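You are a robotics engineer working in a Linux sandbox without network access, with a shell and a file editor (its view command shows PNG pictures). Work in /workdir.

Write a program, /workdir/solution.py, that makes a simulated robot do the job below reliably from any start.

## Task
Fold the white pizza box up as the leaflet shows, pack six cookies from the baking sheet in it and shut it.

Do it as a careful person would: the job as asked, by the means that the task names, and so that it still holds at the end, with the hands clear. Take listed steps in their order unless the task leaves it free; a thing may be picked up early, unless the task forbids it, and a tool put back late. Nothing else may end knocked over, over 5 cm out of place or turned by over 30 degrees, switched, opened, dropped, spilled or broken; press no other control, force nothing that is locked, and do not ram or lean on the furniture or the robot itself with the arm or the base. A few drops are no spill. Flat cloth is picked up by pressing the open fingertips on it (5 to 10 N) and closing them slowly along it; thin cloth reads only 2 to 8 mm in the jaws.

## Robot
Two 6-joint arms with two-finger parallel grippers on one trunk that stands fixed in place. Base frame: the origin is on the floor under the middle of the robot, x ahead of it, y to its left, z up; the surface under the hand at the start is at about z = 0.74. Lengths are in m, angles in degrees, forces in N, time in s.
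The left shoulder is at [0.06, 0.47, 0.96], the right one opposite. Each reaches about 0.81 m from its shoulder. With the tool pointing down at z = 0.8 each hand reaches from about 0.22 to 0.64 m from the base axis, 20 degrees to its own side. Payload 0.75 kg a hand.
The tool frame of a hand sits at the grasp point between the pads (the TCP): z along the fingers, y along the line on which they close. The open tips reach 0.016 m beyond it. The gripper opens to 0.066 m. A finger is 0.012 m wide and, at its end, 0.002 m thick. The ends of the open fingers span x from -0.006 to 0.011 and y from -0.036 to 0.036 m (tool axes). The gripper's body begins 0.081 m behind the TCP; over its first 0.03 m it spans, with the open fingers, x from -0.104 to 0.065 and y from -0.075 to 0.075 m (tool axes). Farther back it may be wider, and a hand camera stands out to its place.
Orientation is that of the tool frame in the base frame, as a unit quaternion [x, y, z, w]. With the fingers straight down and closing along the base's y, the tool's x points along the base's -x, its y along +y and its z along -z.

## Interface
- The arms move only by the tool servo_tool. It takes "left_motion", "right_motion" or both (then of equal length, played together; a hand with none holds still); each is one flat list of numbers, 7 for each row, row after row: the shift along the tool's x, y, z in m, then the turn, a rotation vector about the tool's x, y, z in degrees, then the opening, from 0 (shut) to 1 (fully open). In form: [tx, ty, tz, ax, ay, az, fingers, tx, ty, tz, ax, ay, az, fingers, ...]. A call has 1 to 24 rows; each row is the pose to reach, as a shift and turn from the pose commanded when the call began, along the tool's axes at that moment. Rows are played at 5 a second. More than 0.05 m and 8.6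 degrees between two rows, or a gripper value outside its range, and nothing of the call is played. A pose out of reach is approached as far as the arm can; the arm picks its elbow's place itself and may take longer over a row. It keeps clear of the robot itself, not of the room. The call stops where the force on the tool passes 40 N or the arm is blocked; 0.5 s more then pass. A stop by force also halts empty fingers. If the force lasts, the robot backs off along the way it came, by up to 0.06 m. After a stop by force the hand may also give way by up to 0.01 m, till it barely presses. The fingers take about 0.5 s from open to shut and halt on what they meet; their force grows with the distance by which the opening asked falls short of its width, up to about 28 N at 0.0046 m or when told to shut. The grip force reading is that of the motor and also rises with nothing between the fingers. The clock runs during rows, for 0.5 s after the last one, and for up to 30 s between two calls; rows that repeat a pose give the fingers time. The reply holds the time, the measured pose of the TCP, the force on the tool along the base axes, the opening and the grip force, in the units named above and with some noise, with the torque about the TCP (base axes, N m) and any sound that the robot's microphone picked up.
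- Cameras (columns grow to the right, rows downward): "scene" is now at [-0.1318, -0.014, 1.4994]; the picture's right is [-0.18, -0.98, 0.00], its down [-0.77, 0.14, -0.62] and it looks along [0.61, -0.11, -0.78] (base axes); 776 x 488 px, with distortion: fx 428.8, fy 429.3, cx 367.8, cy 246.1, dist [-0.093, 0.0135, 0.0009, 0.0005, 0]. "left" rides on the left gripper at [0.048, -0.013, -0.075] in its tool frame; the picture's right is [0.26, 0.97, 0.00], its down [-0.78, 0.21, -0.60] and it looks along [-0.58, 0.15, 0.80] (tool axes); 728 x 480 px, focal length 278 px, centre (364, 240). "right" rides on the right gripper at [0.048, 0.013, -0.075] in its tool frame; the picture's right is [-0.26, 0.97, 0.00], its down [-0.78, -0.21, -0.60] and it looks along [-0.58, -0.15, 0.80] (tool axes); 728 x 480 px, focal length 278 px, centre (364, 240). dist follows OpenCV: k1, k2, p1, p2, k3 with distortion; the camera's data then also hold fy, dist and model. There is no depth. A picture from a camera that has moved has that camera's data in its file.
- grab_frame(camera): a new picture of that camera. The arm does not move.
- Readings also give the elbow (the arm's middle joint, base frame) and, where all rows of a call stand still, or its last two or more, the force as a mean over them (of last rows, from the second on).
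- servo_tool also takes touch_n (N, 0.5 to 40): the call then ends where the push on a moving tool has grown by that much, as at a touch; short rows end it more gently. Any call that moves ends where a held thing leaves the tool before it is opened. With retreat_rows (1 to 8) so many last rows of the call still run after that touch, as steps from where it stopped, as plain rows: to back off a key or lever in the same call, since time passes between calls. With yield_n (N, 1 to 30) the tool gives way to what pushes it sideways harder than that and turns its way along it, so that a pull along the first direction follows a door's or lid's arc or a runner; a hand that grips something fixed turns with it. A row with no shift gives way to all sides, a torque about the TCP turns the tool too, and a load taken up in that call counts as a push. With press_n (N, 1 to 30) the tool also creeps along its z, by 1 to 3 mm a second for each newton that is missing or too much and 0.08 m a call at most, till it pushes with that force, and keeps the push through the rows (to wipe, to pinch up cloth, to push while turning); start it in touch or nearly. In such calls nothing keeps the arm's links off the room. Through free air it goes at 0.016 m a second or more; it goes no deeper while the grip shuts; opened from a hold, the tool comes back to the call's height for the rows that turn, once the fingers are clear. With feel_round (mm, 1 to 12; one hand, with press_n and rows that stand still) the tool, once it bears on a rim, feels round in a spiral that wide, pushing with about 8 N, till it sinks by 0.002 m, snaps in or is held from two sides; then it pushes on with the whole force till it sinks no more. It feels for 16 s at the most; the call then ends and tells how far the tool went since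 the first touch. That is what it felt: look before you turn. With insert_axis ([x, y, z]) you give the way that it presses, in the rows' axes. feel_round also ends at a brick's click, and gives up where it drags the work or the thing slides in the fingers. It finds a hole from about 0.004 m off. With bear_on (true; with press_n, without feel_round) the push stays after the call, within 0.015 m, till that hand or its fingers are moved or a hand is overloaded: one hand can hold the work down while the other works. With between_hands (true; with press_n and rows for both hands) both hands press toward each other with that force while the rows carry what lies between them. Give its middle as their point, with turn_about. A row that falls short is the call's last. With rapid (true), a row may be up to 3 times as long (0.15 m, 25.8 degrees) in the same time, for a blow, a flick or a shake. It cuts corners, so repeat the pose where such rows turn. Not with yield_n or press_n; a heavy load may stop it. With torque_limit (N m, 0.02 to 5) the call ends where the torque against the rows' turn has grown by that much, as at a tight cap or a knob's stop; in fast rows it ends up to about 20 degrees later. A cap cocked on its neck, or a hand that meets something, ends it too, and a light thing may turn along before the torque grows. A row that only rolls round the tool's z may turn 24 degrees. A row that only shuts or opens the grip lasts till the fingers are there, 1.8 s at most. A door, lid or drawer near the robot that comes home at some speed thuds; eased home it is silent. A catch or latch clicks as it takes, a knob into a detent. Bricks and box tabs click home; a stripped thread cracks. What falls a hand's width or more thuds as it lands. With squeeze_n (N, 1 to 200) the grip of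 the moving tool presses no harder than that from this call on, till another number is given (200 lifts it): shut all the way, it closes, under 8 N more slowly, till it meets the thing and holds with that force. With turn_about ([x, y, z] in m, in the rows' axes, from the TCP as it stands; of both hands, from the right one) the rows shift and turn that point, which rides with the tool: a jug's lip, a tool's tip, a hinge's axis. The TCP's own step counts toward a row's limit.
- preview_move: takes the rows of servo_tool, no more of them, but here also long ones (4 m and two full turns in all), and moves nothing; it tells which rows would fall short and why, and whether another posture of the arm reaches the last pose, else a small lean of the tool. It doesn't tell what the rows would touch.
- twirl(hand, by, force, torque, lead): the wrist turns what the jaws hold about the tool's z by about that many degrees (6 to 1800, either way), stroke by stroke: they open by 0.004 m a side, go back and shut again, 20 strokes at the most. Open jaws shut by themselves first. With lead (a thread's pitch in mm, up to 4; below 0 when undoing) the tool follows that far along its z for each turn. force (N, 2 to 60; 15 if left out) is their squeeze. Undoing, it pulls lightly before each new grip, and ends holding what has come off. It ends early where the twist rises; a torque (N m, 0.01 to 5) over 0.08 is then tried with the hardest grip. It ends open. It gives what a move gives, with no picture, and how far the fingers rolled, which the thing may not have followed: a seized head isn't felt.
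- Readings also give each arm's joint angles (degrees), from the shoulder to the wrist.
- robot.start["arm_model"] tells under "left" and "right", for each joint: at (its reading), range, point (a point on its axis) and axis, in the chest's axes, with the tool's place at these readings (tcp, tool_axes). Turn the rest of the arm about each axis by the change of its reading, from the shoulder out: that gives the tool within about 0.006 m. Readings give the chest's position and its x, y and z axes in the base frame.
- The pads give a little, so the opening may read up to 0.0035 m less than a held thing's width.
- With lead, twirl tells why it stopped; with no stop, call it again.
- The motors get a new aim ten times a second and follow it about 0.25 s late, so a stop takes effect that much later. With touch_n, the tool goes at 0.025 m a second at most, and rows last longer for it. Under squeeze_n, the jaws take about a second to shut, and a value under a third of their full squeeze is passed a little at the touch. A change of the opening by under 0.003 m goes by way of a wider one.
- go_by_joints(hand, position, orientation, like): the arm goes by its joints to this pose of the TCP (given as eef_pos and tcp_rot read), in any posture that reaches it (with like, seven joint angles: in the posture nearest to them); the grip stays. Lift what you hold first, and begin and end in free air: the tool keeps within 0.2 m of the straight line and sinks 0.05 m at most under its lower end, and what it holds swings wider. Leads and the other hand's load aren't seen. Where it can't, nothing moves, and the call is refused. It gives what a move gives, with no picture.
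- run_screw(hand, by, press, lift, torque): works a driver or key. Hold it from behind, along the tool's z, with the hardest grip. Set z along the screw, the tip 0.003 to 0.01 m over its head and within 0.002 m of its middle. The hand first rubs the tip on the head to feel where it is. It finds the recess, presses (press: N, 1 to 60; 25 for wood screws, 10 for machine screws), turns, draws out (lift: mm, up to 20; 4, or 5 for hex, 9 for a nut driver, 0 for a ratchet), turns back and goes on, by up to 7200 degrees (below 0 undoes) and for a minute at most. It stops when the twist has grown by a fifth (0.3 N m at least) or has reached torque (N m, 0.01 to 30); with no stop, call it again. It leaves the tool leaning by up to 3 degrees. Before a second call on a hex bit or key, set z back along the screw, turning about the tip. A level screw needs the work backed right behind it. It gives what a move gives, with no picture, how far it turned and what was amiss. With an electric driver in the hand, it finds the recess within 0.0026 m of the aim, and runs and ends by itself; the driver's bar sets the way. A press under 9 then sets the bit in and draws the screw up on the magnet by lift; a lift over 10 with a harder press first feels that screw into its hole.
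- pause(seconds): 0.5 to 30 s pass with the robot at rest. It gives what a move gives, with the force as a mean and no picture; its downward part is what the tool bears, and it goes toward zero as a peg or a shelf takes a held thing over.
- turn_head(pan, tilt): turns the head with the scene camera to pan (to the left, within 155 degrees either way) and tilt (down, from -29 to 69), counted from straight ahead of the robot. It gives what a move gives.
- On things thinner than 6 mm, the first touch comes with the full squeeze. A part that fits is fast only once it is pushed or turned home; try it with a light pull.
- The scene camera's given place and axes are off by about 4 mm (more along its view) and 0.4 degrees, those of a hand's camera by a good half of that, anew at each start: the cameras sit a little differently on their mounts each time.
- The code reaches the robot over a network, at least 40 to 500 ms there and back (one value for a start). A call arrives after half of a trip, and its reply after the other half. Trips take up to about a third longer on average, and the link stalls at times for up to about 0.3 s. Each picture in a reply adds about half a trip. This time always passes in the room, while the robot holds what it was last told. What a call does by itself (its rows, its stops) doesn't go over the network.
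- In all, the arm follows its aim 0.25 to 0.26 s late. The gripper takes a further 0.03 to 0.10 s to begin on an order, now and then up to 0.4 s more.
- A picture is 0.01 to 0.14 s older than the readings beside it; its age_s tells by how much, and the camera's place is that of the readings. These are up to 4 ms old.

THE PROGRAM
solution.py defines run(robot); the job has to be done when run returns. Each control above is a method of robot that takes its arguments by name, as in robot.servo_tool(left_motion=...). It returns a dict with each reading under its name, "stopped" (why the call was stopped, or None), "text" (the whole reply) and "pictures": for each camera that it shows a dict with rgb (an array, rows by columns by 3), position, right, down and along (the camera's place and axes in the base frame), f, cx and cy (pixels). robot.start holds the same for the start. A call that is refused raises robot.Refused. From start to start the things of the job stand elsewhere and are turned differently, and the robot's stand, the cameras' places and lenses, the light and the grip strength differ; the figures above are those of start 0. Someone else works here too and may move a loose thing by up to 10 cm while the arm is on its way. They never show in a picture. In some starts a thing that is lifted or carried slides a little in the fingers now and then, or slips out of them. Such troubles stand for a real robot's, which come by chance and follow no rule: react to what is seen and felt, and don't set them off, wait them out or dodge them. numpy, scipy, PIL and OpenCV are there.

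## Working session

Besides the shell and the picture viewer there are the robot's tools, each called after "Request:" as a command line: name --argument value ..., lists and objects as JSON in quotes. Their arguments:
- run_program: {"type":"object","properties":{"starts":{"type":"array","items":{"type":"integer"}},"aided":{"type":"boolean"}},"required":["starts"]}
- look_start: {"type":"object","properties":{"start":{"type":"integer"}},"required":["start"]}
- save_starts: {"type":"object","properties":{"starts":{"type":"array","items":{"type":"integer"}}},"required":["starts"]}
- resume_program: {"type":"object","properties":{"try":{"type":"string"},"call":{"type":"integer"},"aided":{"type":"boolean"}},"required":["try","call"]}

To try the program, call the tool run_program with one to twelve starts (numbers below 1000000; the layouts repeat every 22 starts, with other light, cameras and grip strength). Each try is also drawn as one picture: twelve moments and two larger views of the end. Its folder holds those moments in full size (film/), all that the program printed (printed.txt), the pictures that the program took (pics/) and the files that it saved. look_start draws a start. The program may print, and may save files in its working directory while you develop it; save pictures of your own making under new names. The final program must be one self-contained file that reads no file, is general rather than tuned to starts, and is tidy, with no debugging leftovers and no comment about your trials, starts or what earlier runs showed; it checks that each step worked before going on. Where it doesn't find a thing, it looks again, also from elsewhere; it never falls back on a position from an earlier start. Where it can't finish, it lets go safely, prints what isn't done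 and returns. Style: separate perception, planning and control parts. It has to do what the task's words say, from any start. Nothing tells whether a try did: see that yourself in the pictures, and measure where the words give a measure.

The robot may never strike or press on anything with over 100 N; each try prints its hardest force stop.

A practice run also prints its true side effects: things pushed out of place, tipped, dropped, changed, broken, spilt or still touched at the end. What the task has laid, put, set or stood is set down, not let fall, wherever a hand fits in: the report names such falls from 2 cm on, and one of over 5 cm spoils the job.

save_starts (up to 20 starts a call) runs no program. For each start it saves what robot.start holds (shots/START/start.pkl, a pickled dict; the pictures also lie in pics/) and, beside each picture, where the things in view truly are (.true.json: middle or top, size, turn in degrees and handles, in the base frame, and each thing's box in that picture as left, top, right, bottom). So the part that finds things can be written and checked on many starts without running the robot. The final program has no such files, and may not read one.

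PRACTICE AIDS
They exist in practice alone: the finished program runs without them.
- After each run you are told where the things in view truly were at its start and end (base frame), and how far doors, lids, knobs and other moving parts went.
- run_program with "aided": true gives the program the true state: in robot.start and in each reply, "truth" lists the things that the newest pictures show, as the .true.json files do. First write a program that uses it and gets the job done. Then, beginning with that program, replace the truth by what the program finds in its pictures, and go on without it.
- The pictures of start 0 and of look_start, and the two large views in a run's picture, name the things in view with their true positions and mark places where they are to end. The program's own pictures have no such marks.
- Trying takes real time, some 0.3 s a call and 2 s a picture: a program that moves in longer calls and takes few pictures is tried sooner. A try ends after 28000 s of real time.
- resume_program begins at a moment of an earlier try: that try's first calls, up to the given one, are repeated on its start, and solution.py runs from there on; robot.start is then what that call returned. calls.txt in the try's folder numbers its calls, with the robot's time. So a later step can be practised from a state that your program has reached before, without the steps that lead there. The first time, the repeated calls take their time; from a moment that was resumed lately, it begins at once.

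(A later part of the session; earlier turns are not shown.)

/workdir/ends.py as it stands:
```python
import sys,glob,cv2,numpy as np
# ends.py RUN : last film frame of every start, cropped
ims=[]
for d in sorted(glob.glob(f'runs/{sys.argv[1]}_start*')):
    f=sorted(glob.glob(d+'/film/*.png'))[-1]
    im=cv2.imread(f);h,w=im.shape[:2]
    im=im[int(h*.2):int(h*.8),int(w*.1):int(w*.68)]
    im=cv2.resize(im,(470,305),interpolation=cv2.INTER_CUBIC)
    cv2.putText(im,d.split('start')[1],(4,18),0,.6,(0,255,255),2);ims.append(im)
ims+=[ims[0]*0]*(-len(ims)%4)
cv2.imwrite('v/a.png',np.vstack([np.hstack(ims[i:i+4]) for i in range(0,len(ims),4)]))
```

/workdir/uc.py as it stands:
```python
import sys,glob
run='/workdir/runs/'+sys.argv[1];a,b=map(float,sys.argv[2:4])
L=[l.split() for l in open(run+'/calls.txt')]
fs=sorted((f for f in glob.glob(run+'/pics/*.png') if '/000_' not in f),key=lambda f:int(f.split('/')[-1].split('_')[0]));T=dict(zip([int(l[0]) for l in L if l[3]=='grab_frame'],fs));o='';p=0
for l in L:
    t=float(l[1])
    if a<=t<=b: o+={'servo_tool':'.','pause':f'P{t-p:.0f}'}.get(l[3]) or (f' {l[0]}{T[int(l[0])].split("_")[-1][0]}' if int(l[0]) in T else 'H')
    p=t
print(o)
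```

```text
truly, at the end (base frame, m): purple t-shirt middle [0.289, -0.607, 0.771]; stand pillar middle [0.466, 0.452, 0.789], turned -90.0 degrees; pink ice cream ball middle [0.476, 0.54, 0.771], turned -20.0 degrees; stand pillar middle [0.518, 0.452, 0.789], turned -90.0 degrees; baking sheet middle [0.414, 0.274, 0.742], turned 82.0 degrees; wafer roll middle [0.566, 0.452, 0.783], turned -90.0 degrees; purple ice cream ball middle [0.546, 0.54, 0.771], turned 120.0 degrees; wafer roll middle [0.602, 0.452, 0.783], turned -90.0 degrees; checked dishcloth middle [0.551, -0.6, 0.742]; topping board middle [0.601, 0.5, 0.755], turned -90.0 degrees; blue ice cream ball middle [0.616, 0.54, 0.771], turned -90.0 degrees; wafer roll middle [0.638, 0.452, 0.783], turned -90.0 degrees; white pizza box back wall middle [0.448, -0.145, 0.766], turned to 87.4 degrees (shut 90.0, open 0.0); wafer roll middle [0.674, 0.452, 0.783], turned -90.0 degrees
truly, parts that move: white pizza box right side turns from 90 (shut) to 0 (open) degrees: 0 at the start, 0 to 137.5 on the way, 89.4 at the end; white pizza box right front ear turns from 90 (shut) to 0 (open) degrees: 0 at the start, -4.3 to 144.3 on the way, 89.6 at the end; white pizza box front wall turns from 90 (shut) to 0 (open) degrees: -0 at the start, -0.1 to 90.6 on the way, 89.4 at the end; white pizza box wall top turns from 90 (shut) to 0 (open) degrees: -0 at the start, -0 to 92.9 on the way, 92.2 at the end; white pizza box back wall turns from 90 (shut) to 0 (open) degrees: -0 at the start, -1.2 to 90.5 on the way, 87.4 at the end; white pizza box left lid wing turns from 90 (shut) to 0 (open) degrees: 0 at the start, 0 to 163.1 on the way, 94.3 at the end; white pizza box lid flap turns from 90 (shut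) to 0 (open) degrees: 0 at the start, 0 to 124.1 on the way, 87.2 at the end; white pizza box lid turns from 90 (shut) to 0 (open) degrees: -0 at the start, -1.1 to 92.4 on the way, 92.3 at the end
Done: the box is folded, packed with six cookies and shut.

start 664: the program ran to its end; ended at 1330 s after 690 calls; force stops 0; side effects: none; picture: runs/080_start664/film.png
truly, at the start (base frame, m): white pizza box middle [0.381, -0.119, 0.741], turned 179.0 degrees; cookie middle [0.47, 0.293, 0.753], turned -70.0 degrees; white pizza box inside top [0.381, -0.121, 0.743], turned 179.0 degrees; cookie middle [0.306, 0.292, 0.753], turned 90.0 degrees; cookie middle [0.307, 0.212, 0.753], turned 140.0 degrees; cookie middle [0.388, 0.293, 0.753], turned -170.0 degrees; cookie middle [0.471, 0.213, 0.753], turned -20.0 degrees; cookie middle [0.389, 0.213, 0.753], turned -120.0 degrees; white pizza box right front ear middle [0.263, 0.011, 0.741], turned to -0.0 degrees (shut 90.0, open 0.0); stand pillar middle [0.466, 0.402, 0.789], turned -90.0 degrees; white pizza box front wall middle [0.384, 0.007, 0.741], turned to -0.0 degrees (shut 90.0, open 0.0); white pizza box wall top middle [0.384, 0.034, 0.741], turned to -0.0 degrees (shut 90.0, open 0.0); white pizza box right side middle [0.26, -0.116, 0.741], turned to 0.0 degrees (shut 90.0, open 0.0); white pizza box inner wall middle [0.385, 0.061, 0.741], turned to 0.0 degrees (shut 90.0, open 0.0); stand pillar middle [0.518, 0.402, 0.789], turned -90.0 degrees; pink ice cream ball middle [0.476, 0.49, 0.771], turned -20.0 degrees
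truly, at the end (base frame, m): stand pillar middle [0.466, 0.402, 0.789], turned -90.0 degrees; pink ice cream ball middle [0.476, 0.49, 0.771], turned -20.0 degrees; purple t-shirt middle [0.289, -0.657, 0.771]; stand pillar middle [0.518, 0.402, 0.789], turned -90.0 degrees; purple ice cream ball middle [0.546, 0.49, 0.771], turned 120.0 degrees; baking sheet middle [0.389, 0.253, 0.742], turned -90.0 degrees; wafer roll middle [0.566, 0.402, 0.783], turned -90.0 degrees; wafer roll middle [0.602, 0.402, 0.783], turned -90.0 degrees; blue ice cream ball middle [0.616, 0.49, 0.771], turned -90.0 degrees; topping board middle [0.601, 0.45, 0.755], turned -90.0 degrees; wafer roll middle [0.638, 0.402, 0.783], turned -90.0 degrees; checked dishcloth middle [0.551, -0.65, 0.742]; white pizza box back wall middle [0.434, -0.13, 0.766], turned to 87.5 degrees (shut 90.0, open 0.0); wafer roll middle [0.674, 0.402, 0.783], turned -90.0 degrees
truly, parts that move: white pizza box right front ear turns from 90 (shut) to 0 (open) degrees: -0 at the start, -3.2 to 141.8 on the way, 89.6 at the end; white pizza box front wall turns from 90 (shut) to 0 (open) degrees: -0 at the start, -0.1 to 90.6 on the way, 89.4 at the end; white pizza box wall top turns from 90 (shut) to 0 (open) degrees: -0 at the start, -0 to 94.5 on the way, 93 at the end; white pizza box right side turns from 90 (shut) to 0 (open) degrees: 0 at the start, 0 to 136.6 on the way, 89.5 at the end; white pizza box inner wall turns from 90 (shut) to 0 (open) degrees: 0 at the start, 0 to 110.6 on the way, 86.2 at the end; white pizza box left front ear turns from 90 (shut) to 0 (open) degrees: -0 at the start, -4 to 140.8 on the way, 89.6 at the end; white pizza box lid flap turns from 90 (shut) to 0 (open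) degrees: 0 at the start, 0 to 124 on the way, 85.8 at the end; white pizza box right lid wing turns from 90 (shut) to 0 (open) degrees: 0 at the start, 0 to 161.6 on the way, 89.8 at the end
Done: the box is folded, packed with six cookies and shut.

start 665: the program ran to its end; ended at 1397 s after 776 calls; force stops 2, the hardest at 47 N; side effects: none; picture: runs/080_start665/film.png
truly, at the start (base frame, m): white pizza box middle [0.311, -0.299, 0.741], turned -157.0 degrees; cookie middle [0.36, 0.051, 0.753], turned -3.0 degrees; white pizza box inside top [0.312, -0.301, 0.743], turned -157.0 degrees; cookie middle [0.298, 0.147, 0.753], turned 147.0 degrees; cookie middle [0.378, 0.128, 0.753], turned 47.0 degrees; cookie middle [0.28, 0.069, 0.753], turned 97.0 degrees; cookie middle [0.458, 0.11, 0.753], turned -53.0 degrees; cookie middle [0.439, 0.032, 0.753], turned -103.0 degrees; baking sheet middle [0.369, 0.089, 0.742], turned 77.0 degrees; white pizza box left front ear middle [0.373, -0.135, 0.741], turned to -0.0 degrees (shut 90.0, open 0.0); white pizza box left side middle [0.423, -0.253, 0.741], turned to 0.0 degrees (shut 90.0, open 0.0); white pizza box front wall middle [0.263, -0.183, 0.741], turned to -0.0 degrees (shut 90.0, open 0.0); white pizza box wall top middle [0.252, -0.158, 0.741], turned to 0.0 degrees (shut 90.0, open 0.0); white pizza box inner wall middle [0.242, -0.133, 0.741], turned to 0.0 degrees (shut 90.0, open 0.0); stand pillar middle [0.466, 0.252, 0.789], turned -90.0 degrees; stand pillar middle [0.518, 0.252, 0.789], turned -90.0 degrees
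truly, at the end (base frame, m): white pizza box middle [0.459, -0.114, 0.741], turned -178.0 degrees; pink ice cream ball middle [0.476, 0.34, 0.771], turned -20.0 degrees; stand pillar middle [0.466, 0.252, 0.789], turned -90.0 degrees; purple ice cream ball middle [0.546, 0.34, 0.771], turned 120.0 degrees; stand pillar middle [0.518, 0.252, 0.789], turned -90.0 degrees; white pizza box back wall middle [0.462, -0.217, 0.766], turned to 87.6 degrees (shut 90.0, open 0.0); cone stand base middle [0.566, 0.605, 0.749], turned -90.0 degrees; wafer roll middle [0.566, 0.252, 0.783], turned -90.0 degrees; white pizza box right lid wing middle [0.368, -0.122, 0.767], turned to 90.6 degrees (shut 90.0, open 0.0); purple t-shirt middle [0.289, -0.807, 0.771]; white pizza box right side middle [0.363, -0.117, 0.766], turned to 89.6 degrees (shut 90.0, open 0.0); blue ice cream ball middle [0.616, 0.34, 0.771], turned -90.0 degrees; white pizza box lid middle [0.459, -0.121, 0.786], turned to 94.3 degrees (shut 90.0, open 0.0); wafer roll middle [0.602, 0.252, 0.783], turned -90.0 degrees; topping board middle [0.601, 0.3, 0.755], turned -90.0 degrees
truly, parts that move: white pizza box left front ear turns from 90 (shut) to 0 (open) degrees: -0 at the start, -4 to 146.6 on the way, 89.6 at the end; white pizza box left side turns from 90 (shut) to 0 (open) degrees: 0 at the start, 0 to 137.2 on the way, 89.6 at the end; white pizza box front wall turns from 90 (shut) to 0 (open) degrees: -0 at the start, -0.1 to 90.6 on the way, 89.4 at the end; white pizza box wall top turns from 90 (shut) to 0 (open) degrees: 0 at the start, -0.5 to 94.6 on the way, 93.7 at the end; white pizza box inner wall turns from 90 (shut) to 0 (open) degrees: 0 at the start, 0 to 110.5 on the way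, 85.4 at the end; white pizza box left back ear turns from 90 (shut) to 0 (open) degrees: 0 at the start, -4.2 to 163.4 on the way, 89.8 at the end; white pizza box right back ear turns from 90 (shut) to 0 (open) degrees: 0 at the start, -3.5 to 162.3 on the way, 90 at the end; white pizza box back wall turns from 90 (shut) to 0 (open) degrees: -0 at the start, -1.4 to 90.5 on the way, 87.6 at the end
Done: the box is folded, packed with six cookies and shut.

start 668: the program ran to its end; ended at 1326 s after 770 calls; force stops 2, the hardest at 40 N; side effects: none; picture: runs/080_start668/film.png
truly, at the start (base frame, m): white pizza box middle [0.38, -0.275, 0.741], turned 168.0 degrees; cookie middle [0.478, 0.087, 0.753], turned -64.0 degrees; white pizza box inside top [0.379, -0.276, 0.743], turned 168.0 degrees; cookie middle [0.323, -0.01, 0.753], turned 146.0 degrees; cookie middle [0.487, 0.008, 0.753], turned -14.0 degrees; cookie middle [0.405, -0.001, 0.753], turned -114.0 degrees; cookie middle [0.396, 0.079, 0.753], turned -164.0 degrees; cookie middle [0.315, 0.07, 0.753], turned 96.0 degrees; white pizza box front wall middle [0.405, -0.151, 0.741], turned to -0.0 degrees (shut 90.0, open 0.0); white pizza box right side middle [0.261, -0.25, 0.741], turned to 0.0 degrees (shut 90.0, open 0.0); white pizza box wall top middle [0.411, -0.125, 0.741], turned to -0.0 degrees (shut 90.0, open 0.0); baking sheet middle [0.401, 0.039, 0.742], turned -84.0 degrees; white pizza box right front ear middle [0.287, -0.125, 0.741], turned to -0.0 degrees (shut 90.0, open 0.0); white pizza box inner wall middle [0.416, -0.098, 0.741], turned to 0.0 degrees (shut 90.0, open 0.0); white pizza box left side middle [0.498, -0.299, 0.741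], turned to 0.0 degrees (shut 90.0, open 0.0); white pizza box left front ear middle [0.523, -0.174, 0.741], turned to -0.0 degrees (shut 90.0, open 0.0)
truly, at the end (base frame, m): white pizza box middle [0.405, -0.2, 0.741], turned -179.0 degrees; white pizza box back wall middle [0.407, -0.302, 0.766], turned to 88.6 degrees (shut 90.0, open 0.0); white pizza box right lid wing middle [0.313, -0.206, 0.767], turned to 91.7 degrees (shut 90.0, open 0.0); white pizza box right side middle [0.308, -0.202, 0.766], turned to 89.5 degrees (shut 90.0, open 0.0); white pizza box lid middle [0.405, -0.206, 0.786], turned to 93.4 degrees (shut 90.0, open 0.0); pink ice cream ball middle [0.526, 0.34, 0.771], turned -20.0 degrees; stand pillar middle [0.516, 0.252, 0.789], turned -90.0 degrees; white pizza box left side middle [0.501, -0.198, 0.766], turned to 89.5 degrees (shut 90.0, open 0.0); purple ice cream ball middle [0.596, 0.34, 0.771], turned 120.0 degrees; stand pillar middle [0.568, 0.252, 0.789], turned -90.0 degrees; purple t-shirt middle [0.339, -0.807, 0.771]; white pizza box wall top middle [0.403, -0.102, 0.79], turned to 90.0 degrees (shut 90.0, open 0.0); white pizza box lid flap middle [0.403, -0.11, 0.763], turned to 86.5 degrees (shut 90.0, open 0.0); white pizza box inner wall middle [0.403, -0.105, 0.766], turned to 89.1 degrees (shut 90.0, open 0.0); white pizza box front wall middle [0.402, -0.098, 0.766], turned to 89.4 degrees (shut 90.0, open 0.0); cone stand base middle [0.616, 0.605, 0.749], turned -90.0 degrees
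truly, parts that move: white pizza box front wall turns from 90 (shut) to 0 (open) degrees: -0 at the start, -0.2 to 90.6 on the way, 89.4 at the end; white pizza box right side turns from 90 (shut) to 0 (open) degrees: 0 at the start, 0 to 136.4 on the way, 89.5 at the end; white pizza box wall top turns from 90 (shut) to 0 (open) degrees: -0 at the start, -0.3 to 90.6 on the way, 90 at the end; white pizza box right front ear turns from 90 (shut) to 0 (open) degrees: -0 at the start, -2.8 to 149.1 on the way, 89.6 at the end; white pizza box inner wall turns from 90 (shut) to 0 (open) degrees: 0 at the start, 0 to 112.5 on the way, 89.1 at the end; white pizza box left side turns from 90 (shut) to 0 (open) degrees: 0 at the start, 0 to 137.4 on the way, 89.5 at the end; white pizza box left front ear turns from 90 (shut) to 0 (open) degrees: -0 at the start, -4.3 to 149.8 on the way, 89.6 at the end; white pizza box back wall turns from 90 (shut) to 0 (open) degrees: -0 at the start, -1.9 to 90.5 on the way, 88.6 at the end
packing six cookies: the cookie is not where it was
packing six cookies: stopped in row 10 (right hand): the held thing left the tool; the commanded pose is now the measured one
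packing six cookies: stopped in row 11 (right hand): the held thing left the tool; the commanded pose is now the measured one
Done: the box is folded, packed with six cookies and shut.

start 669: the program ran to its end; ended at 1618 s after 854 calls; force stops 1, the hardest at 41 N; side effects: none; picture: runs/080_start669/film.png
truly, at the start (base frame, m): white pizza box middle [0.368, -0.261, 0.741], turned -169.0 degrees; cookie middle [0.306, 0.07, 0.753], turned 174.0 degrees; white pizza box inside top [0.369, -0.262, 0.743], turned -169.0 degrees; cookie middle [0.465, 0.108, 0.753], turned -26.0 degrees; cookie middle [0.484, 0.03, 0.753], turned -76.0 degrees; cookie middle [0.404, 0.011, 0.753], turned 24.0 degrees; cookie middle [0.325, -0.008, 0.753], turned 124.0 degrees; cookie middle [0.386, 0.089, 0.753], turned 74.0 degrees; box leaflet middle [0.656, -0.245, 0.873], turned -91.0 degrees; white pizza box left side middle [0.487, -0.238, 0.741], turned to 0.0 degrees (shut 90.0, open 0.0); white pizza box left back ear middle [0.51, -0.36, 0.741], turned to 0.0 degrees (shut 90.0, open 0.0); white pizza box back wall middle [0.392, -0.384, 0.741], turned to -0.0 degrees (shut 90.0, open 0.0); baking sheet middle [0.395, 0.05, 0.742], turned 104.0 degrees; white pizza box left front ear middle [0.462, -0.112, 0.741], turned to -0.0 degrees (shut 90.0, open 0.0); white pizza box inner wall middle [0.334, -0.084, 0.741], turned to 0.0 degrees (shut 90.0, open 0.0); white pizza box left lid wing middle [0.525, -0.484, 0.741], turned to 0.0 degrees (shut 90.0, open 0.0)
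truly, at the end (base frame, m): white pizza box middle [0.416, -0.121, 0.741], turned -171.0 degrees; cookie middle [0.361, -0.094, 0.752], turned -72.0 degrees; pink ice cream ball middle [0.476, 0.34, 0.771], turned -20.0 degrees; stand pillar middle [0.466, 0.252, 0.789], turned -90.0 degrees; white pizza box back wall middle [0.433, -0.222, 0.766], turned to 87.4 degrees (shut 90.0, open 0.0); purple ice cream ball middle [0.546, 0.34, 0.771], turned 120.0 degrees; stand pillar middle [0.518, 0.252, 0.789], turned -90.0 degrees; white pizza box right lid wing middle [0.326, -0.139, 0.771], turned to 92.0 degrees (shut 90.0, open 0.0); white pizza box right side middle [0.321, -0.136, 0.766], turned to 89.7 degrees (shut 90.0, open 0.0); cone stand base middle [0.566, 0.605, 0.749], turned -90.0 degrees; white pizza box lid middle [0.417, -0.128, 0.789], turned to 92.6 degrees (shut 90.0, open 0.0); wafer roll middle [0.566, 0.252, 0.783], turned -90.0 degrees; blue ice cream ball middle [0.616, 0.34, 0.771], turned -90.0 degrees; purple t-shirt middle [0.289, -0.807, 0.771]; wafer roll middle [0.602, 0.252, 0.783], turned -90.0 degrees; topping board middle [0.601, 0.3, 0.755], turned -90.0 degrees
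truly, parts that move: white pizza box left side turns from 90 (shut) to 0 (open) degrees: 0 at the start, 0 to 139 on the way, 89.7 at the end; white pizza box left back ear turns from 90 (shut) to 0 (open) degrees: 0 at the start, -6.8 to 163.8 on the way, 89.8 at the end; white pizza box back wall turns from 90 (shut) to 0 (open) degrees: -0 at the start, -1.1 to 90.5 on the way, 87.4 at the end; white pizza box left front ear turns from 90 (shut) to 0 (open) degrees: -0 at the start, -6.8 to 148.8 on the way, 89.6 at the end; white pizza box inner wall turns from 90 (shut) to 0 (open) degrees: 0 at the start, 0 to 111.8 on the way, 85.3 at the end; white pizza box left lid wing turns from 90 (shut) to 0 (open) degrees: 0 at the start, -0.1 to 165.6 on the way, 95 at the end; white pizza box front wall turns from 90 (shut) to 0 (open) degrees: -0 at the start, -0.1 to 90.6 on the way, 89.4 at the end; white pizza box right back ear turns from 90 (shut) to 0 (open) degrees: 0 at the start, -5.1 to 163.2 on the way, 90 at the end
shutting the lid: stopped in row 6 (left hand): the force on the tool passed its limit at 41 N (the readings are from after the stop); the commanded pose is now the measured one
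Done: the box is folded, packed with six cookies and shut.

start 675: the program ran to its end; ended at 1429 s after 842 calls; force stops 6, the hardest at 42 N; side effects: none; picture: runs/080_start675/film.png
truly, at the start (base frame, m): white pizza box middle [0.351, -0.24, 0.741], turned -158.0 degrees; cookie middle [0.334, 0.04, 0.753], turned -169.0 degrees; white pizza box inside top [0.351, -0.242, 0.743], turned -158.0 degrees; cookie middle [0.38, 0.216, 0.753], turned 81.0 degrees; cookie middle [0.302, 0.201, 0.753], turned 31.0 degrees; cookie middle [0.412, 0.056, 0.753], turned -119.0 degrees; cookie middle [0.396, 0.136, 0.753], turned -19.0 degrees; cookie middle [0.318, 0.12, 0.753], turned -69.0 degrees; baking sheet middle [0.357, 0.128, 0.742], turned 11.0 degrees; white pizza box front wall middle [0.304, -0.123, 0.741], turned to -0.0 degrees (shut 90.0, open 0.0); white pizza box wall top middle [0.293, -0.098, 0.741], turned to -0.0 degrees (shut 90.0, open 0.0); white pizza box inner wall middle [0.283, -0.073, 0.741], turned to 0.0 degrees (shut 90.0, open 0.0); white pizza box left front ear middle [0.415, -0.077, 0.741], turned to -0.0 degrees (shut 90.0, open 0.0); white pizza box left side middle [0.463, -0.195, 0.741], turned to 0.0 degrees (shut 90.0, open 0.0); stand pillar middle [0.516, 0.252, 0.789], turned -90.0 degrees; white pizza box right side middle [0.239, -0.285, 0.741], turned to 0.0 degrees (shut 90.0, open 0.0)
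truly, at the end (base frame, m): white pizza box middle [0.451, -0.122, 0.741], turned 177.0 degrees; pink ice cream ball middle [0.526, 0.34, 0.771], turned -20.0 degrees; stand pillar middle [0.516, 0.252, 0.789], turned -90.0 degrees; white pizza box back wall middle [0.446, -0.225, 0.766], turned to 87.4 degrees (shut 90.0, open 0.0); purple ice cream ball middle [0.596, 0.34, 0.771], turned 120.0 degrees; stand pillar middle [0.568, 0.252, 0.789], turned -90.0 degrees; white pizza box right lid wing middle [0.359, -0.121, 0.771], turned to 90.1 degrees (shut 90.0, open 0.0); purple t-shirt middle [0.339, -0.807, 0.771]; white pizza box right side middle [0.355, -0.117, 0.766], turned to 89.7 degrees (shut 90.0, open 0.0); baking sheet middle [0.36, 0.127, 0.742], turned 12.0 degrees; white pizza box lid middle [0.451, -0.129, 0.79], turned to 92.4 degrees (shut 90.0, open 0.0); cone stand base middle [0.616, 0.605, 0.749], turned -90.0 degrees; wafer roll middle [0.616, 0.252, 0.783], turned -90.0 degrees; blue ice cream ball middle [0.666, 0.34, 0.771], turned -90.0 degrees
truly, parts that move: white pizza box front wall turns from 90 (shut) to 0 (open) degrees: -0 at the start, -0.2 to 90.6 on the way, 89.4 at the end; white pizza box wall top turns from 90 (shut) to 0 (open) degrees: -0 at the start, -0.4 to 97 on the way, 93.9 at the end; white pizza box inner wall turns from 90 (shut) to 0 (open) degrees: 0 at the start, 0 to 110.7 on the way, 85.3 at the end; white pizza box left front ear turns from 90 (shut) to 0 (open) degrees: -0 at the start, -8.2 to 149.3 on the way, 89.6 at the end; white pizza box left side turns from 90 (shut) to 0 (open) degrees: 0 at the start, 0 to 139.9 on the way, 89.7 at the end; white pizza box right side turns from 90 (shut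) to 0 (open) degrees: 0 at the start, 0 to 137.9 on the way, 89.7 at the end; white pizza box back wall turns from 90 (shut) to 0 (open) degrees: -0 at the start, -1 to 90.5 on the way, 87.4 at the end; white pizza box right back ear turns from 90 (shut) to 0 (open) degrees: 0 at the start, -1 to 163.8 on the way, 90 at the end
packing six cookies: the cookie is not where it was
Done: the box is folded, packed with six cookies and shut.

start 680: the program ran to its end; ended at 1267 s after 773 calls; force stops 0; side effects: none; picture: runs/080_start680/film.png
truly, at the start (base frame, m): white pizza box middle [0.404, -0.027, 0.741], turned -175.0 degrees; cookie middle [0.314, 0.22, 0.753], turned 140.0 degrees; white pizza box inside top [0.404, -0.029, 0.743], turned -175.0 degrees; cookie middle [0.396, 0.22, 0.753], turned -120.0 degrees; cookie middle [0.314, 0.3, 0.753], turned 90.0 degrees; cookie middle [0.478, 0.3, 0.753], turned -70.0 degrees; cookie middle [0.396, 0.3, 0.753], turned -170.0 degrees; cookie middle [0.478, 0.22, 0.753], turned -20.0 degrees; white pizza box right side middle [0.284, -0.038, 0.741], turned to 0.0 degrees (shut 90.0, open 0.0); stand pillar middle [0.516, 0.452, 0.789], turned -90.0 degrees; white pizza box right front ear middle [0.272, 0.089, 0.741], turned to -0.0 degrees (shut 90.0, open 0.0); baking sheet middle [0.396, 0.26, 0.742], turned -90.0 degrees; white pizza box front wall middle [0.392, 0.098, 0.741], turned to -0.0 degrees (shut 90.0, open 0.0); white pizza box wall top middle [0.39, 0.125, 0.741], turned to -0.0 degrees (shut 90.0, open 0.0); stand pillar middle [0.568, 0.452, 0.789], turned -90.0 degrees; white pizza box right back ear middle [0.295, -0.163, 0.741], turned to 0.0 degrees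 (shut 90.0, open 0.0)
truly, at the end (base frame, m): purple t-shirt middle [0.339, -0.607, 0.771]; stand pillar middle [0.516, 0.452, 0.789], turned -90.0 degrees; pink ice cream ball middle [0.526, 0.54, 0.771], turned -20.0 degrees; baking sheet middle [0.396, 0.26, 0.742], turned -90.0 degrees; stand pillar middle [0.568, 0.452, 0.789], turned -90.0 degrees; wafer roll middle [0.616, 0.452, 0.783], turned -90.0 degrees; purple ice cream ball middle [0.596, 0.54, 0.771], turned 120.0 degrees; white pizza box back wall middle [0.458, -0.175, 0.766], turned to 87.4 degrees (shut 90.0, open 0.0); wafer roll middle [0.652, 0.452, 0.783], turned -90.0 degrees; checked dishcloth middle [0.601, -0.6, 0.742]; topping board middle [0.651, 0.5, 0.755], turned -90.0 degrees
truly, parts that move: white pizza box right side turns from 90 (shut) to 0 (open) degrees: 0 at the start, 0 to 133.4 on the way, 89.4 at the end; white pizza box right front ear turns from 90 (shut) to 0 (open) degrees: -0 at the start, -0.4 to 147.5 on the way, 89.6 at the end; white pizza box front wall turns from 90 (shut) to 0 (open) degrees: -0 at the start, -0.1 to 90.6 on the way, 89.4 at the end; white pizza box wall top turns from 90 (shut) to 0 (open) degrees: -0 at the start, -0 to 92.9 on the way, 92.2 at the end; white pizza box right back ear turns from 90 (shut) to 0 (open) degrees: 0 at the start, -0.2 to 161.4 on the way, 89.9 at the end; white pizza box inner wall turns from 90 (shut) to 0 (open) degrees: 0 at the start, 0 to 110.8 on the way, 87 at the end; white pizza box back wall turns from 90 (shut) to 0 (open) degrees: -0 at the start, -1.1 to 90.5 on the way, 87.4 at the end; white pizza box lid flap turns from 90 (shut) to 0 (open) degrees: 0 at the start, 0 to 123.2 on the way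, 87 at the end
Done: the box is folded, packed with six cookies and shut.

start 681: the program ran to its end; ended at 1369 s after 749 calls; force stops 1, the hardest at 40 N; side effects: none; picture: runs/080_start681/film.png
truly, at the start (base frame, m): white pizza box middle [0.382, -0.201, 0.741], turned 147.0 degrees; cookie middle [0.334, 0.082, 0.753], turned -91.0 degrees; white pizza box inside top [0.381, -0.203, 0.743], turned 147.0 degrees; cookie middle [0.383, 0.185, 0.753], turned 119.0 degrees; cookie middle [0.356, 0.263, 0.753], turned 19.0 degrees; cookie middle [0.28, 0.236, 0.753], turned 69.0 degrees; cookie middle [0.307, 0.159, 0.753], turned 169.0 degrees; cookie middle [0.41, 0.108, 0.753], turned -141.0 degrees; white pizza box right front ear middle [0.349, -0.029, 0.741], turned to -0.0 degrees (shut 90.0, open 0.0); white pizza box right side middle [0.28, -0.136, 0.741], turned to 0.0 degrees (shut 90.0, open 0.0); stand pillar middle [0.516, 0.302, 0.789], turned -90.0 degrees; white pizza box front wall middle [0.45, -0.095, 0.741], turned to -0.0 degrees (shut 90.0, open 0.0); white pizza box wall top middle [0.464, -0.072, 0.741], turned to -0.0 degrees (shut 90.0, open 0.0); baking sheet middle [0.345, 0.172, 0.742], turned -161.0 degrees; white pizza box inner wall middle [0.479, -0.05, 0.741], turned to 0.0 degrees (shut 90.0, open 0.0); stand pillar middle [0.568, 0.302, 0.789], turned -90.0 degrees
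truly, at the end (base frame, m): pink ice cream ball middle [0.526, 0.39, 0.771], turned -20.0 degrees; stand pillar middle [0.516, 0.302, 0.789], turned -90.0 degrees; purple t-shirt middle [0.339, -0.757, 0.771]; stand pillar middle [0.568, 0.302, 0.789], turned -90.0 degrees; white pizza box back wall middle [0.443, -0.181, 0.766], turned to 87.4 degrees (shut 90.0, open 0.0); baking sheet middle [0.345, 0.172, 0.742], turned -161.0 degrees; purple ice cream ball middle [0.596, 0.39, 0.771], turned 120.0 degrees; wafer roll middle [0.616, 0.302, 0.783], turned -90.0 degrees; white pizza box right lid wing middle [0.353, -0.082, 0.77], turned to 90.6 degrees (shut 90.0, open 0.0)
truly, parts that move: white pizza box right front ear turns from 90 (shut) to 0 (open) degrees: -0 at the start, -4.5 to 146.8 on the way, 89.6 at the end; white pizza box right side turns from 90 (shut) to 0 (open) degrees: 0 at the start, 0 to 137.6 on the way, 89.6 at the end; white pizza box front wall turns from 90 (shut) to 0 (open) degrees: -0 at the start, -0.3 to 90.6 on the way, 89.4 at the end; white pizza box wall top turns from 90 (shut) to 0 (open) degrees: -0 at the start, -0.5 to 94.8 on the way, 93.8 at the end; white pizza box inner wall turns from 90 (shut) to 0 (open) degrees: 0 at the start, 0 to 111 on the way, 85.3 at the end; white pizza box right back ear turns from 90 (shut) to 0 (open) degrees: 0 at the start, -4.7 to 161.8 on the way, 90 at the end; white pizza box back wall turns from 90 (shut) to 0 (open) degrees: -0 at the start, -1.4 to 90.5 on the way, 87.4 at the end; white pizza box left front ear turns from 90 (shut) to 0 (open) degrees: -0 at the start, -5.6 to 146.3 on the way, 89.6 at the end
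packing six cookies: the cookie is not where it was
Done: the box is folded, packed with six cookies and shut.

start 786: the program ran to its end; ended at 1258 s after 778 calls; force stops 4, the hardest at 40 N; side effects: none; picture: runs/080_start786/film.png
truly, at the start (base frame, m): white pizza box middle [0.461, -0.064, 0.741], turned -177.0 degrees; cookie middle [0.426, 0.351, 0.753], turned 151.0 degrees; white pizza box inside top [0.461, -0.066, 0.743], turned -177.0 degrees; cookie middle [0.507, 0.337, 0.753], turned 51.0 degrees; cookie middle [0.493, 0.259, 0.753], turned 1.0 degrees; cookie middle [0.587, 0.324, 0.753], turned -49.0 degrees; cookie middle [0.574, 0.245, 0.753], turned -99.0 degrees; cookie middle [0.413, 0.272, 0.753], turned 101.0 degrees; white pizza box right front ear middle [0.335, 0.058, 0.741], turned to -0.0 degrees (shut 90.0, open 0.0); stand pillar middle [0.566, 0.452, 0.789], turned -90.0 degrees; white pizza box right side middle [0.341, -0.07, 0.741], turned to 0.0 degrees (shut 90.0, open 0.0); baking sheet middle [0.5, 0.298, 0.742], turned 81.0 degrees; stand pillar middle [0.618, 0.452, 0.789], turned -90.0 degrees; white pizza box front wall middle [0.456, 0.062, 0.741], turned to -0.0 degrees (shut 90.0, open 0.0); white pizza box wall top middle [0.454, 0.089, 0.741], turned to -0.0 degrees (shut 90.0, open 0.0); white pizza box inner wall middle [0.453, 0.116, 0.741], turned to 0.0 degrees (shut 90.0, open 0.0)
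truly, at the end (base frame, m): purple t-shirt middle [0.389, -0.607, 0.771]; stand pillar middle [0.566, 0.452, 0.789], turned -90.0 degrees; baking sheet middle [0.5, 0.298, 0.742], turned 81.0 degrees; pink ice cream ball middle [0.576, 0.54, 0.771], turned -20.0 degrees; stand pillar middle [0.618, 0.452, 0.789], turned -90.0 degrees; white pizza box back wall middle [0.445, -0.141, 0.766], turned to 87.8 degrees (shut 90.0, open 0.0); purple ice cream ball middle [0.646, 0.54, 0.771], turned 120.0 degrees; wafer roll middle [0.666, 0.452, 0.783], turned -90.0 degrees
truly, parts that move: white pizza box right front ear turns from 90 (shut) to 0 (open) degrees: -0 at the start, -0.4 to 143.8 on the way, 89.6 at the end; white pizza box right side turns from 90 (shut) to 0 (open) degrees: 0 at the start, 0 to 133.5 on the way, 89.6 at the end; white pizza box front wall turns from 90 (shut) to 0 (open) degrees: -0 at the start, -0.3 to 90.6 on the way, 89.4 at the end; white pizza box wall top turns from 90 (shut) to 0 (open) degrees: -0 at the start, -0.2 to 93.9 on the way, 93.2 at the end; white pizza box inner wall turns from 90 (shut) to 0 (open) degrees: 0 at the start, 0 to 110.8 on the way, 85.9 at the end; white pizza box right back ear turns from 90 (shut) to 0 (open) degrees: 0 at the start, -0.1 to 161.4 on the way, 89.8 at the end; white pizza box right lid wing turns from 90 (shut) to 0 (open) degrees: 0 at the start, 0 to 164.1 on the way, 91.7 at the end; white pizza box lid flap turns from 90 (shut) to 0 (open) degrees: 0 at the start, 0 to 123.8 on the way, 85.7 at the end
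Done: the box is folded, packed with six cookies and shut.
```

```bash
cd /workdir && cmp job.py solution.py && cmp solution.py runs/080_start782/solution.py && echo same; python3 ends.py 080 && cp v/a.png v/b.png; cat > trays.py <<'EOF'
import sys,glob,cv2,numpy as np
# the scene picture taken after the last cookie was set down
ims=[]
for run in sorted(glob.glob(f'/workdir/runs/{sys.argv[1]}_start*')):
    fs=sorted((f for f in glob.glob(run+'/pics/*.png') if '/000_' not in f),key=lambda f:int(f.split('/')[-1].split('_')[0]))
    s=''.join(f.split('_')[-1][0] for f in fs);i=max(s.rfind('lllsls'),s.rfind('rrrsrs'))+5
    im=cv2.resize(cv2.imread(fs[i])[130:340,150:500],(420,252),interpolation=cv2.INTER_CUBIC);cv2.putText(im,run.split('start')[1],(4,16),0,.55,(0,255,255),2);ims.append(im)
ims+=[ims[0]*0]*(-len(ims)%4)
cv2.imwrite('/workdir/v/a.png',np.vstack([np.hstack(ims[i:i+4]) for i in range(0,len(ims),4)]))
EOF
python3 trays.py 080
```

```text
same
```

View /workdir/v/a.png

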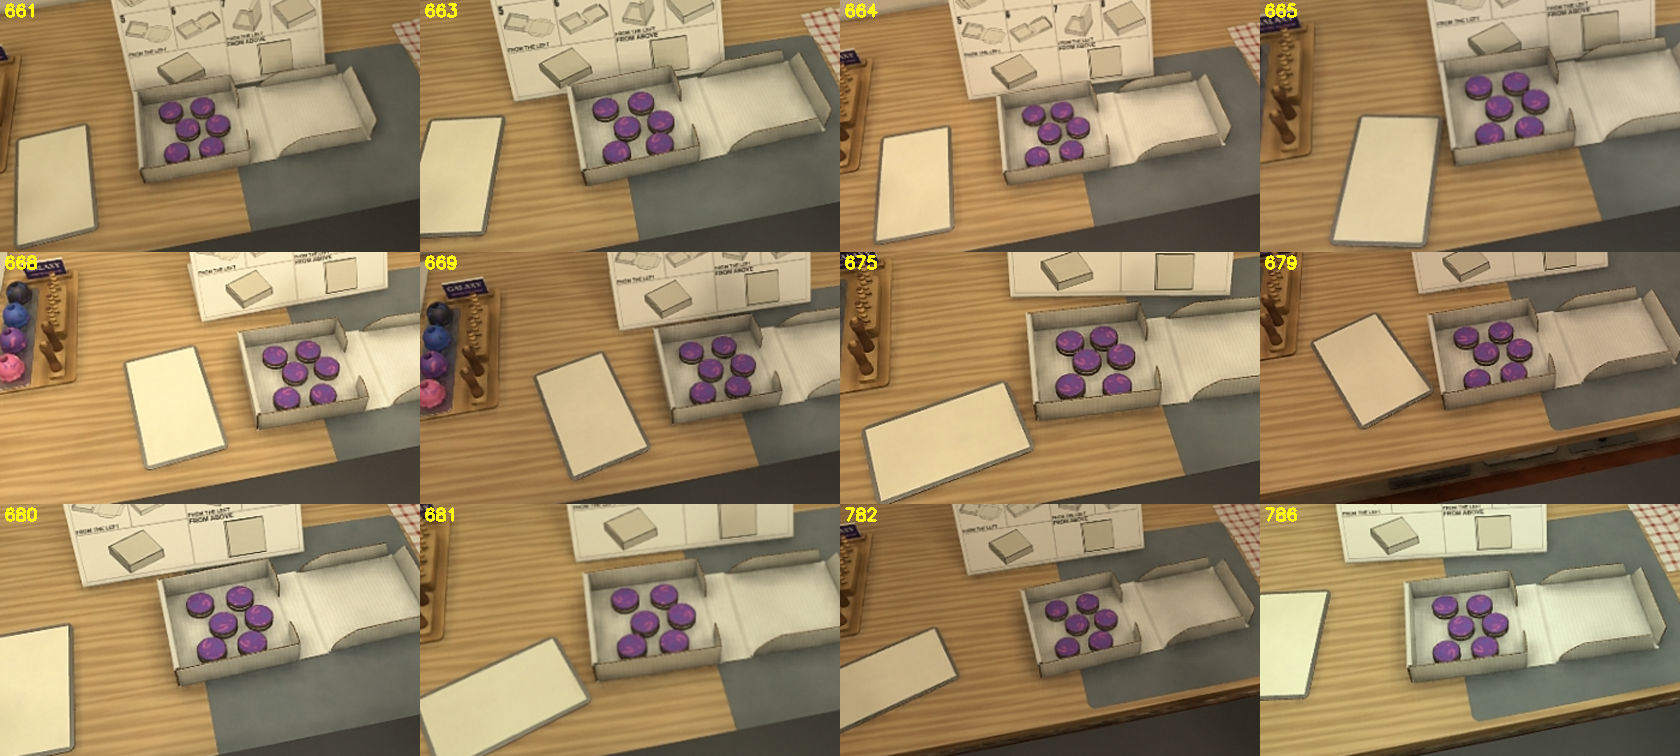

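View /workdir/v/b.png

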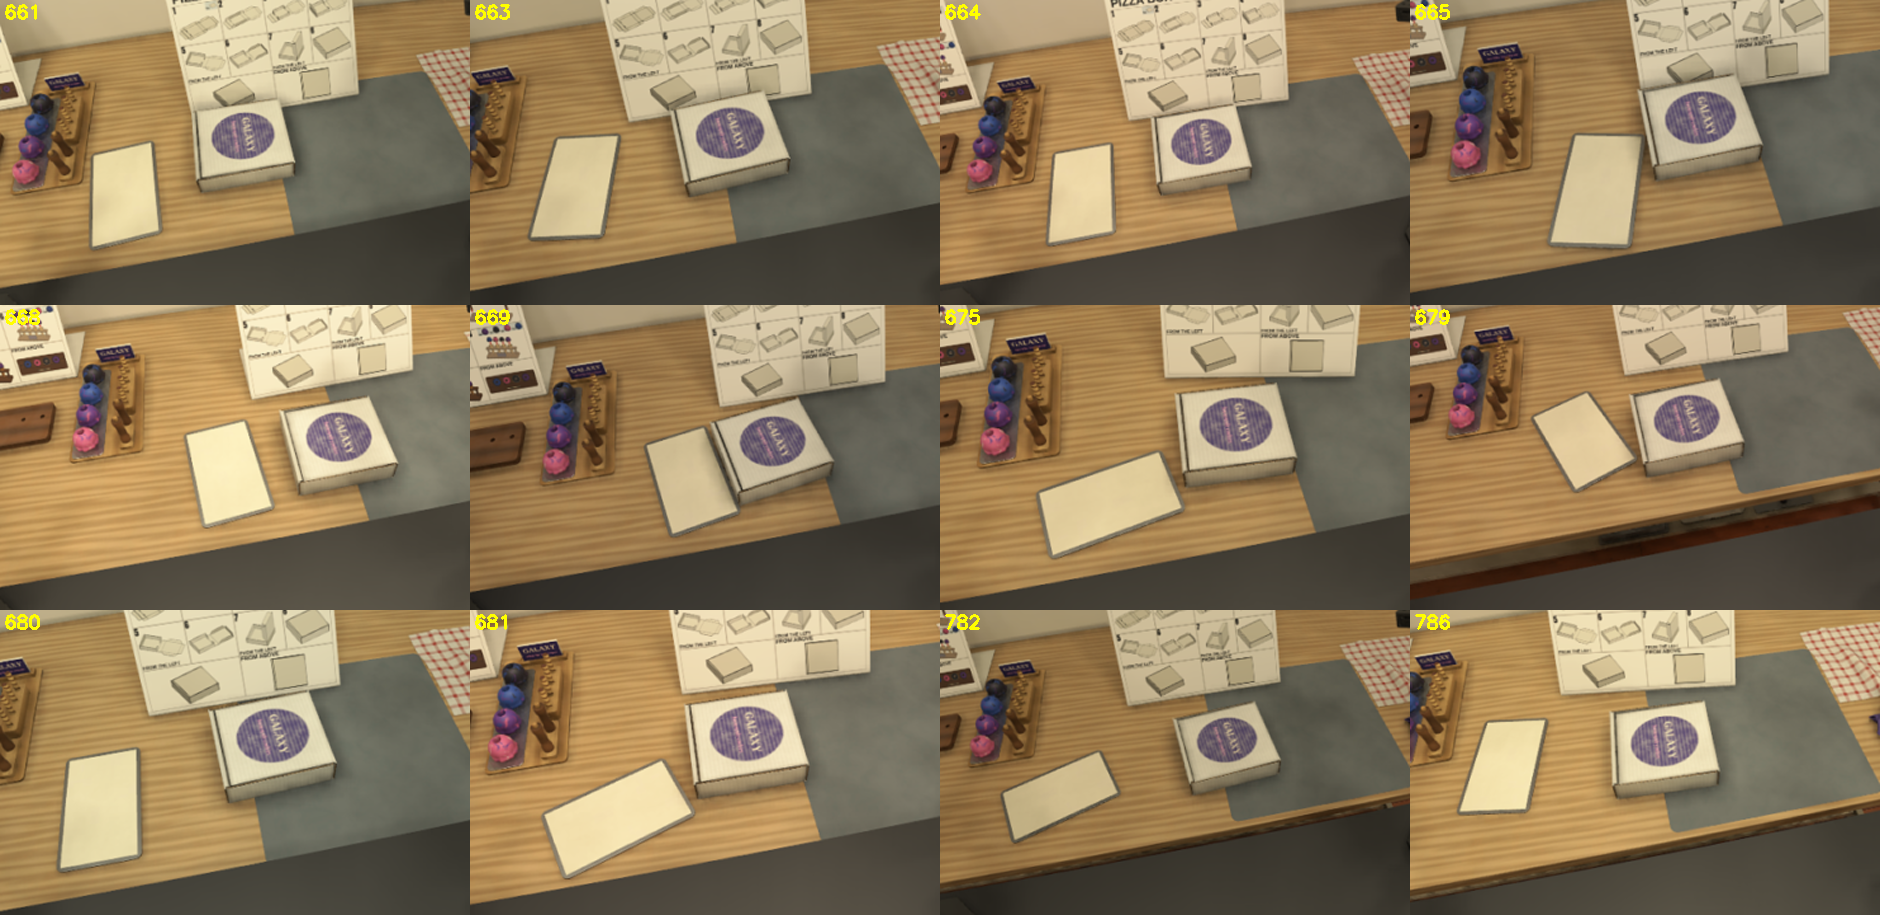

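```bash
cd /workdir && ls runs/080_start669/film | tr '\n' ' '; python3 uc.py 080_start669 1380 1700; python3 - <<'EOF'
import glob,cv2,numpy as np
run='/workdir/runs/080_start669'
fs=sorted((f for f in glob.glob(run+'/pics/*scene.png') if '/000_' not in f),key=lambda f:int(f.split('/')[-1].split('_')[0]))
ims=[cv2.resize(cv2.imread(f)[170:350,230:490],(650,450),interpolation=cv2.INTER_CUBIC) for f in (fs[-5],fs[-1])]
cv2.imwrite('/workdir/v/a.png',np.hstack(ims))
EOF
```

```text
00_0s.png 01_372s.png 02_649s.png 03_858s.png 04_949s.png 05_1058s.png 06_1152s.png 07_1217s.png 08_1284s.png 09_1361s.png 10_1519s.png 11_1618s.png ............... 771s.. 774s 775l........... 787s 788l...................P6..P21... 815s.. 818s 819l......... 829s 830l................P6..P21... 854s
```

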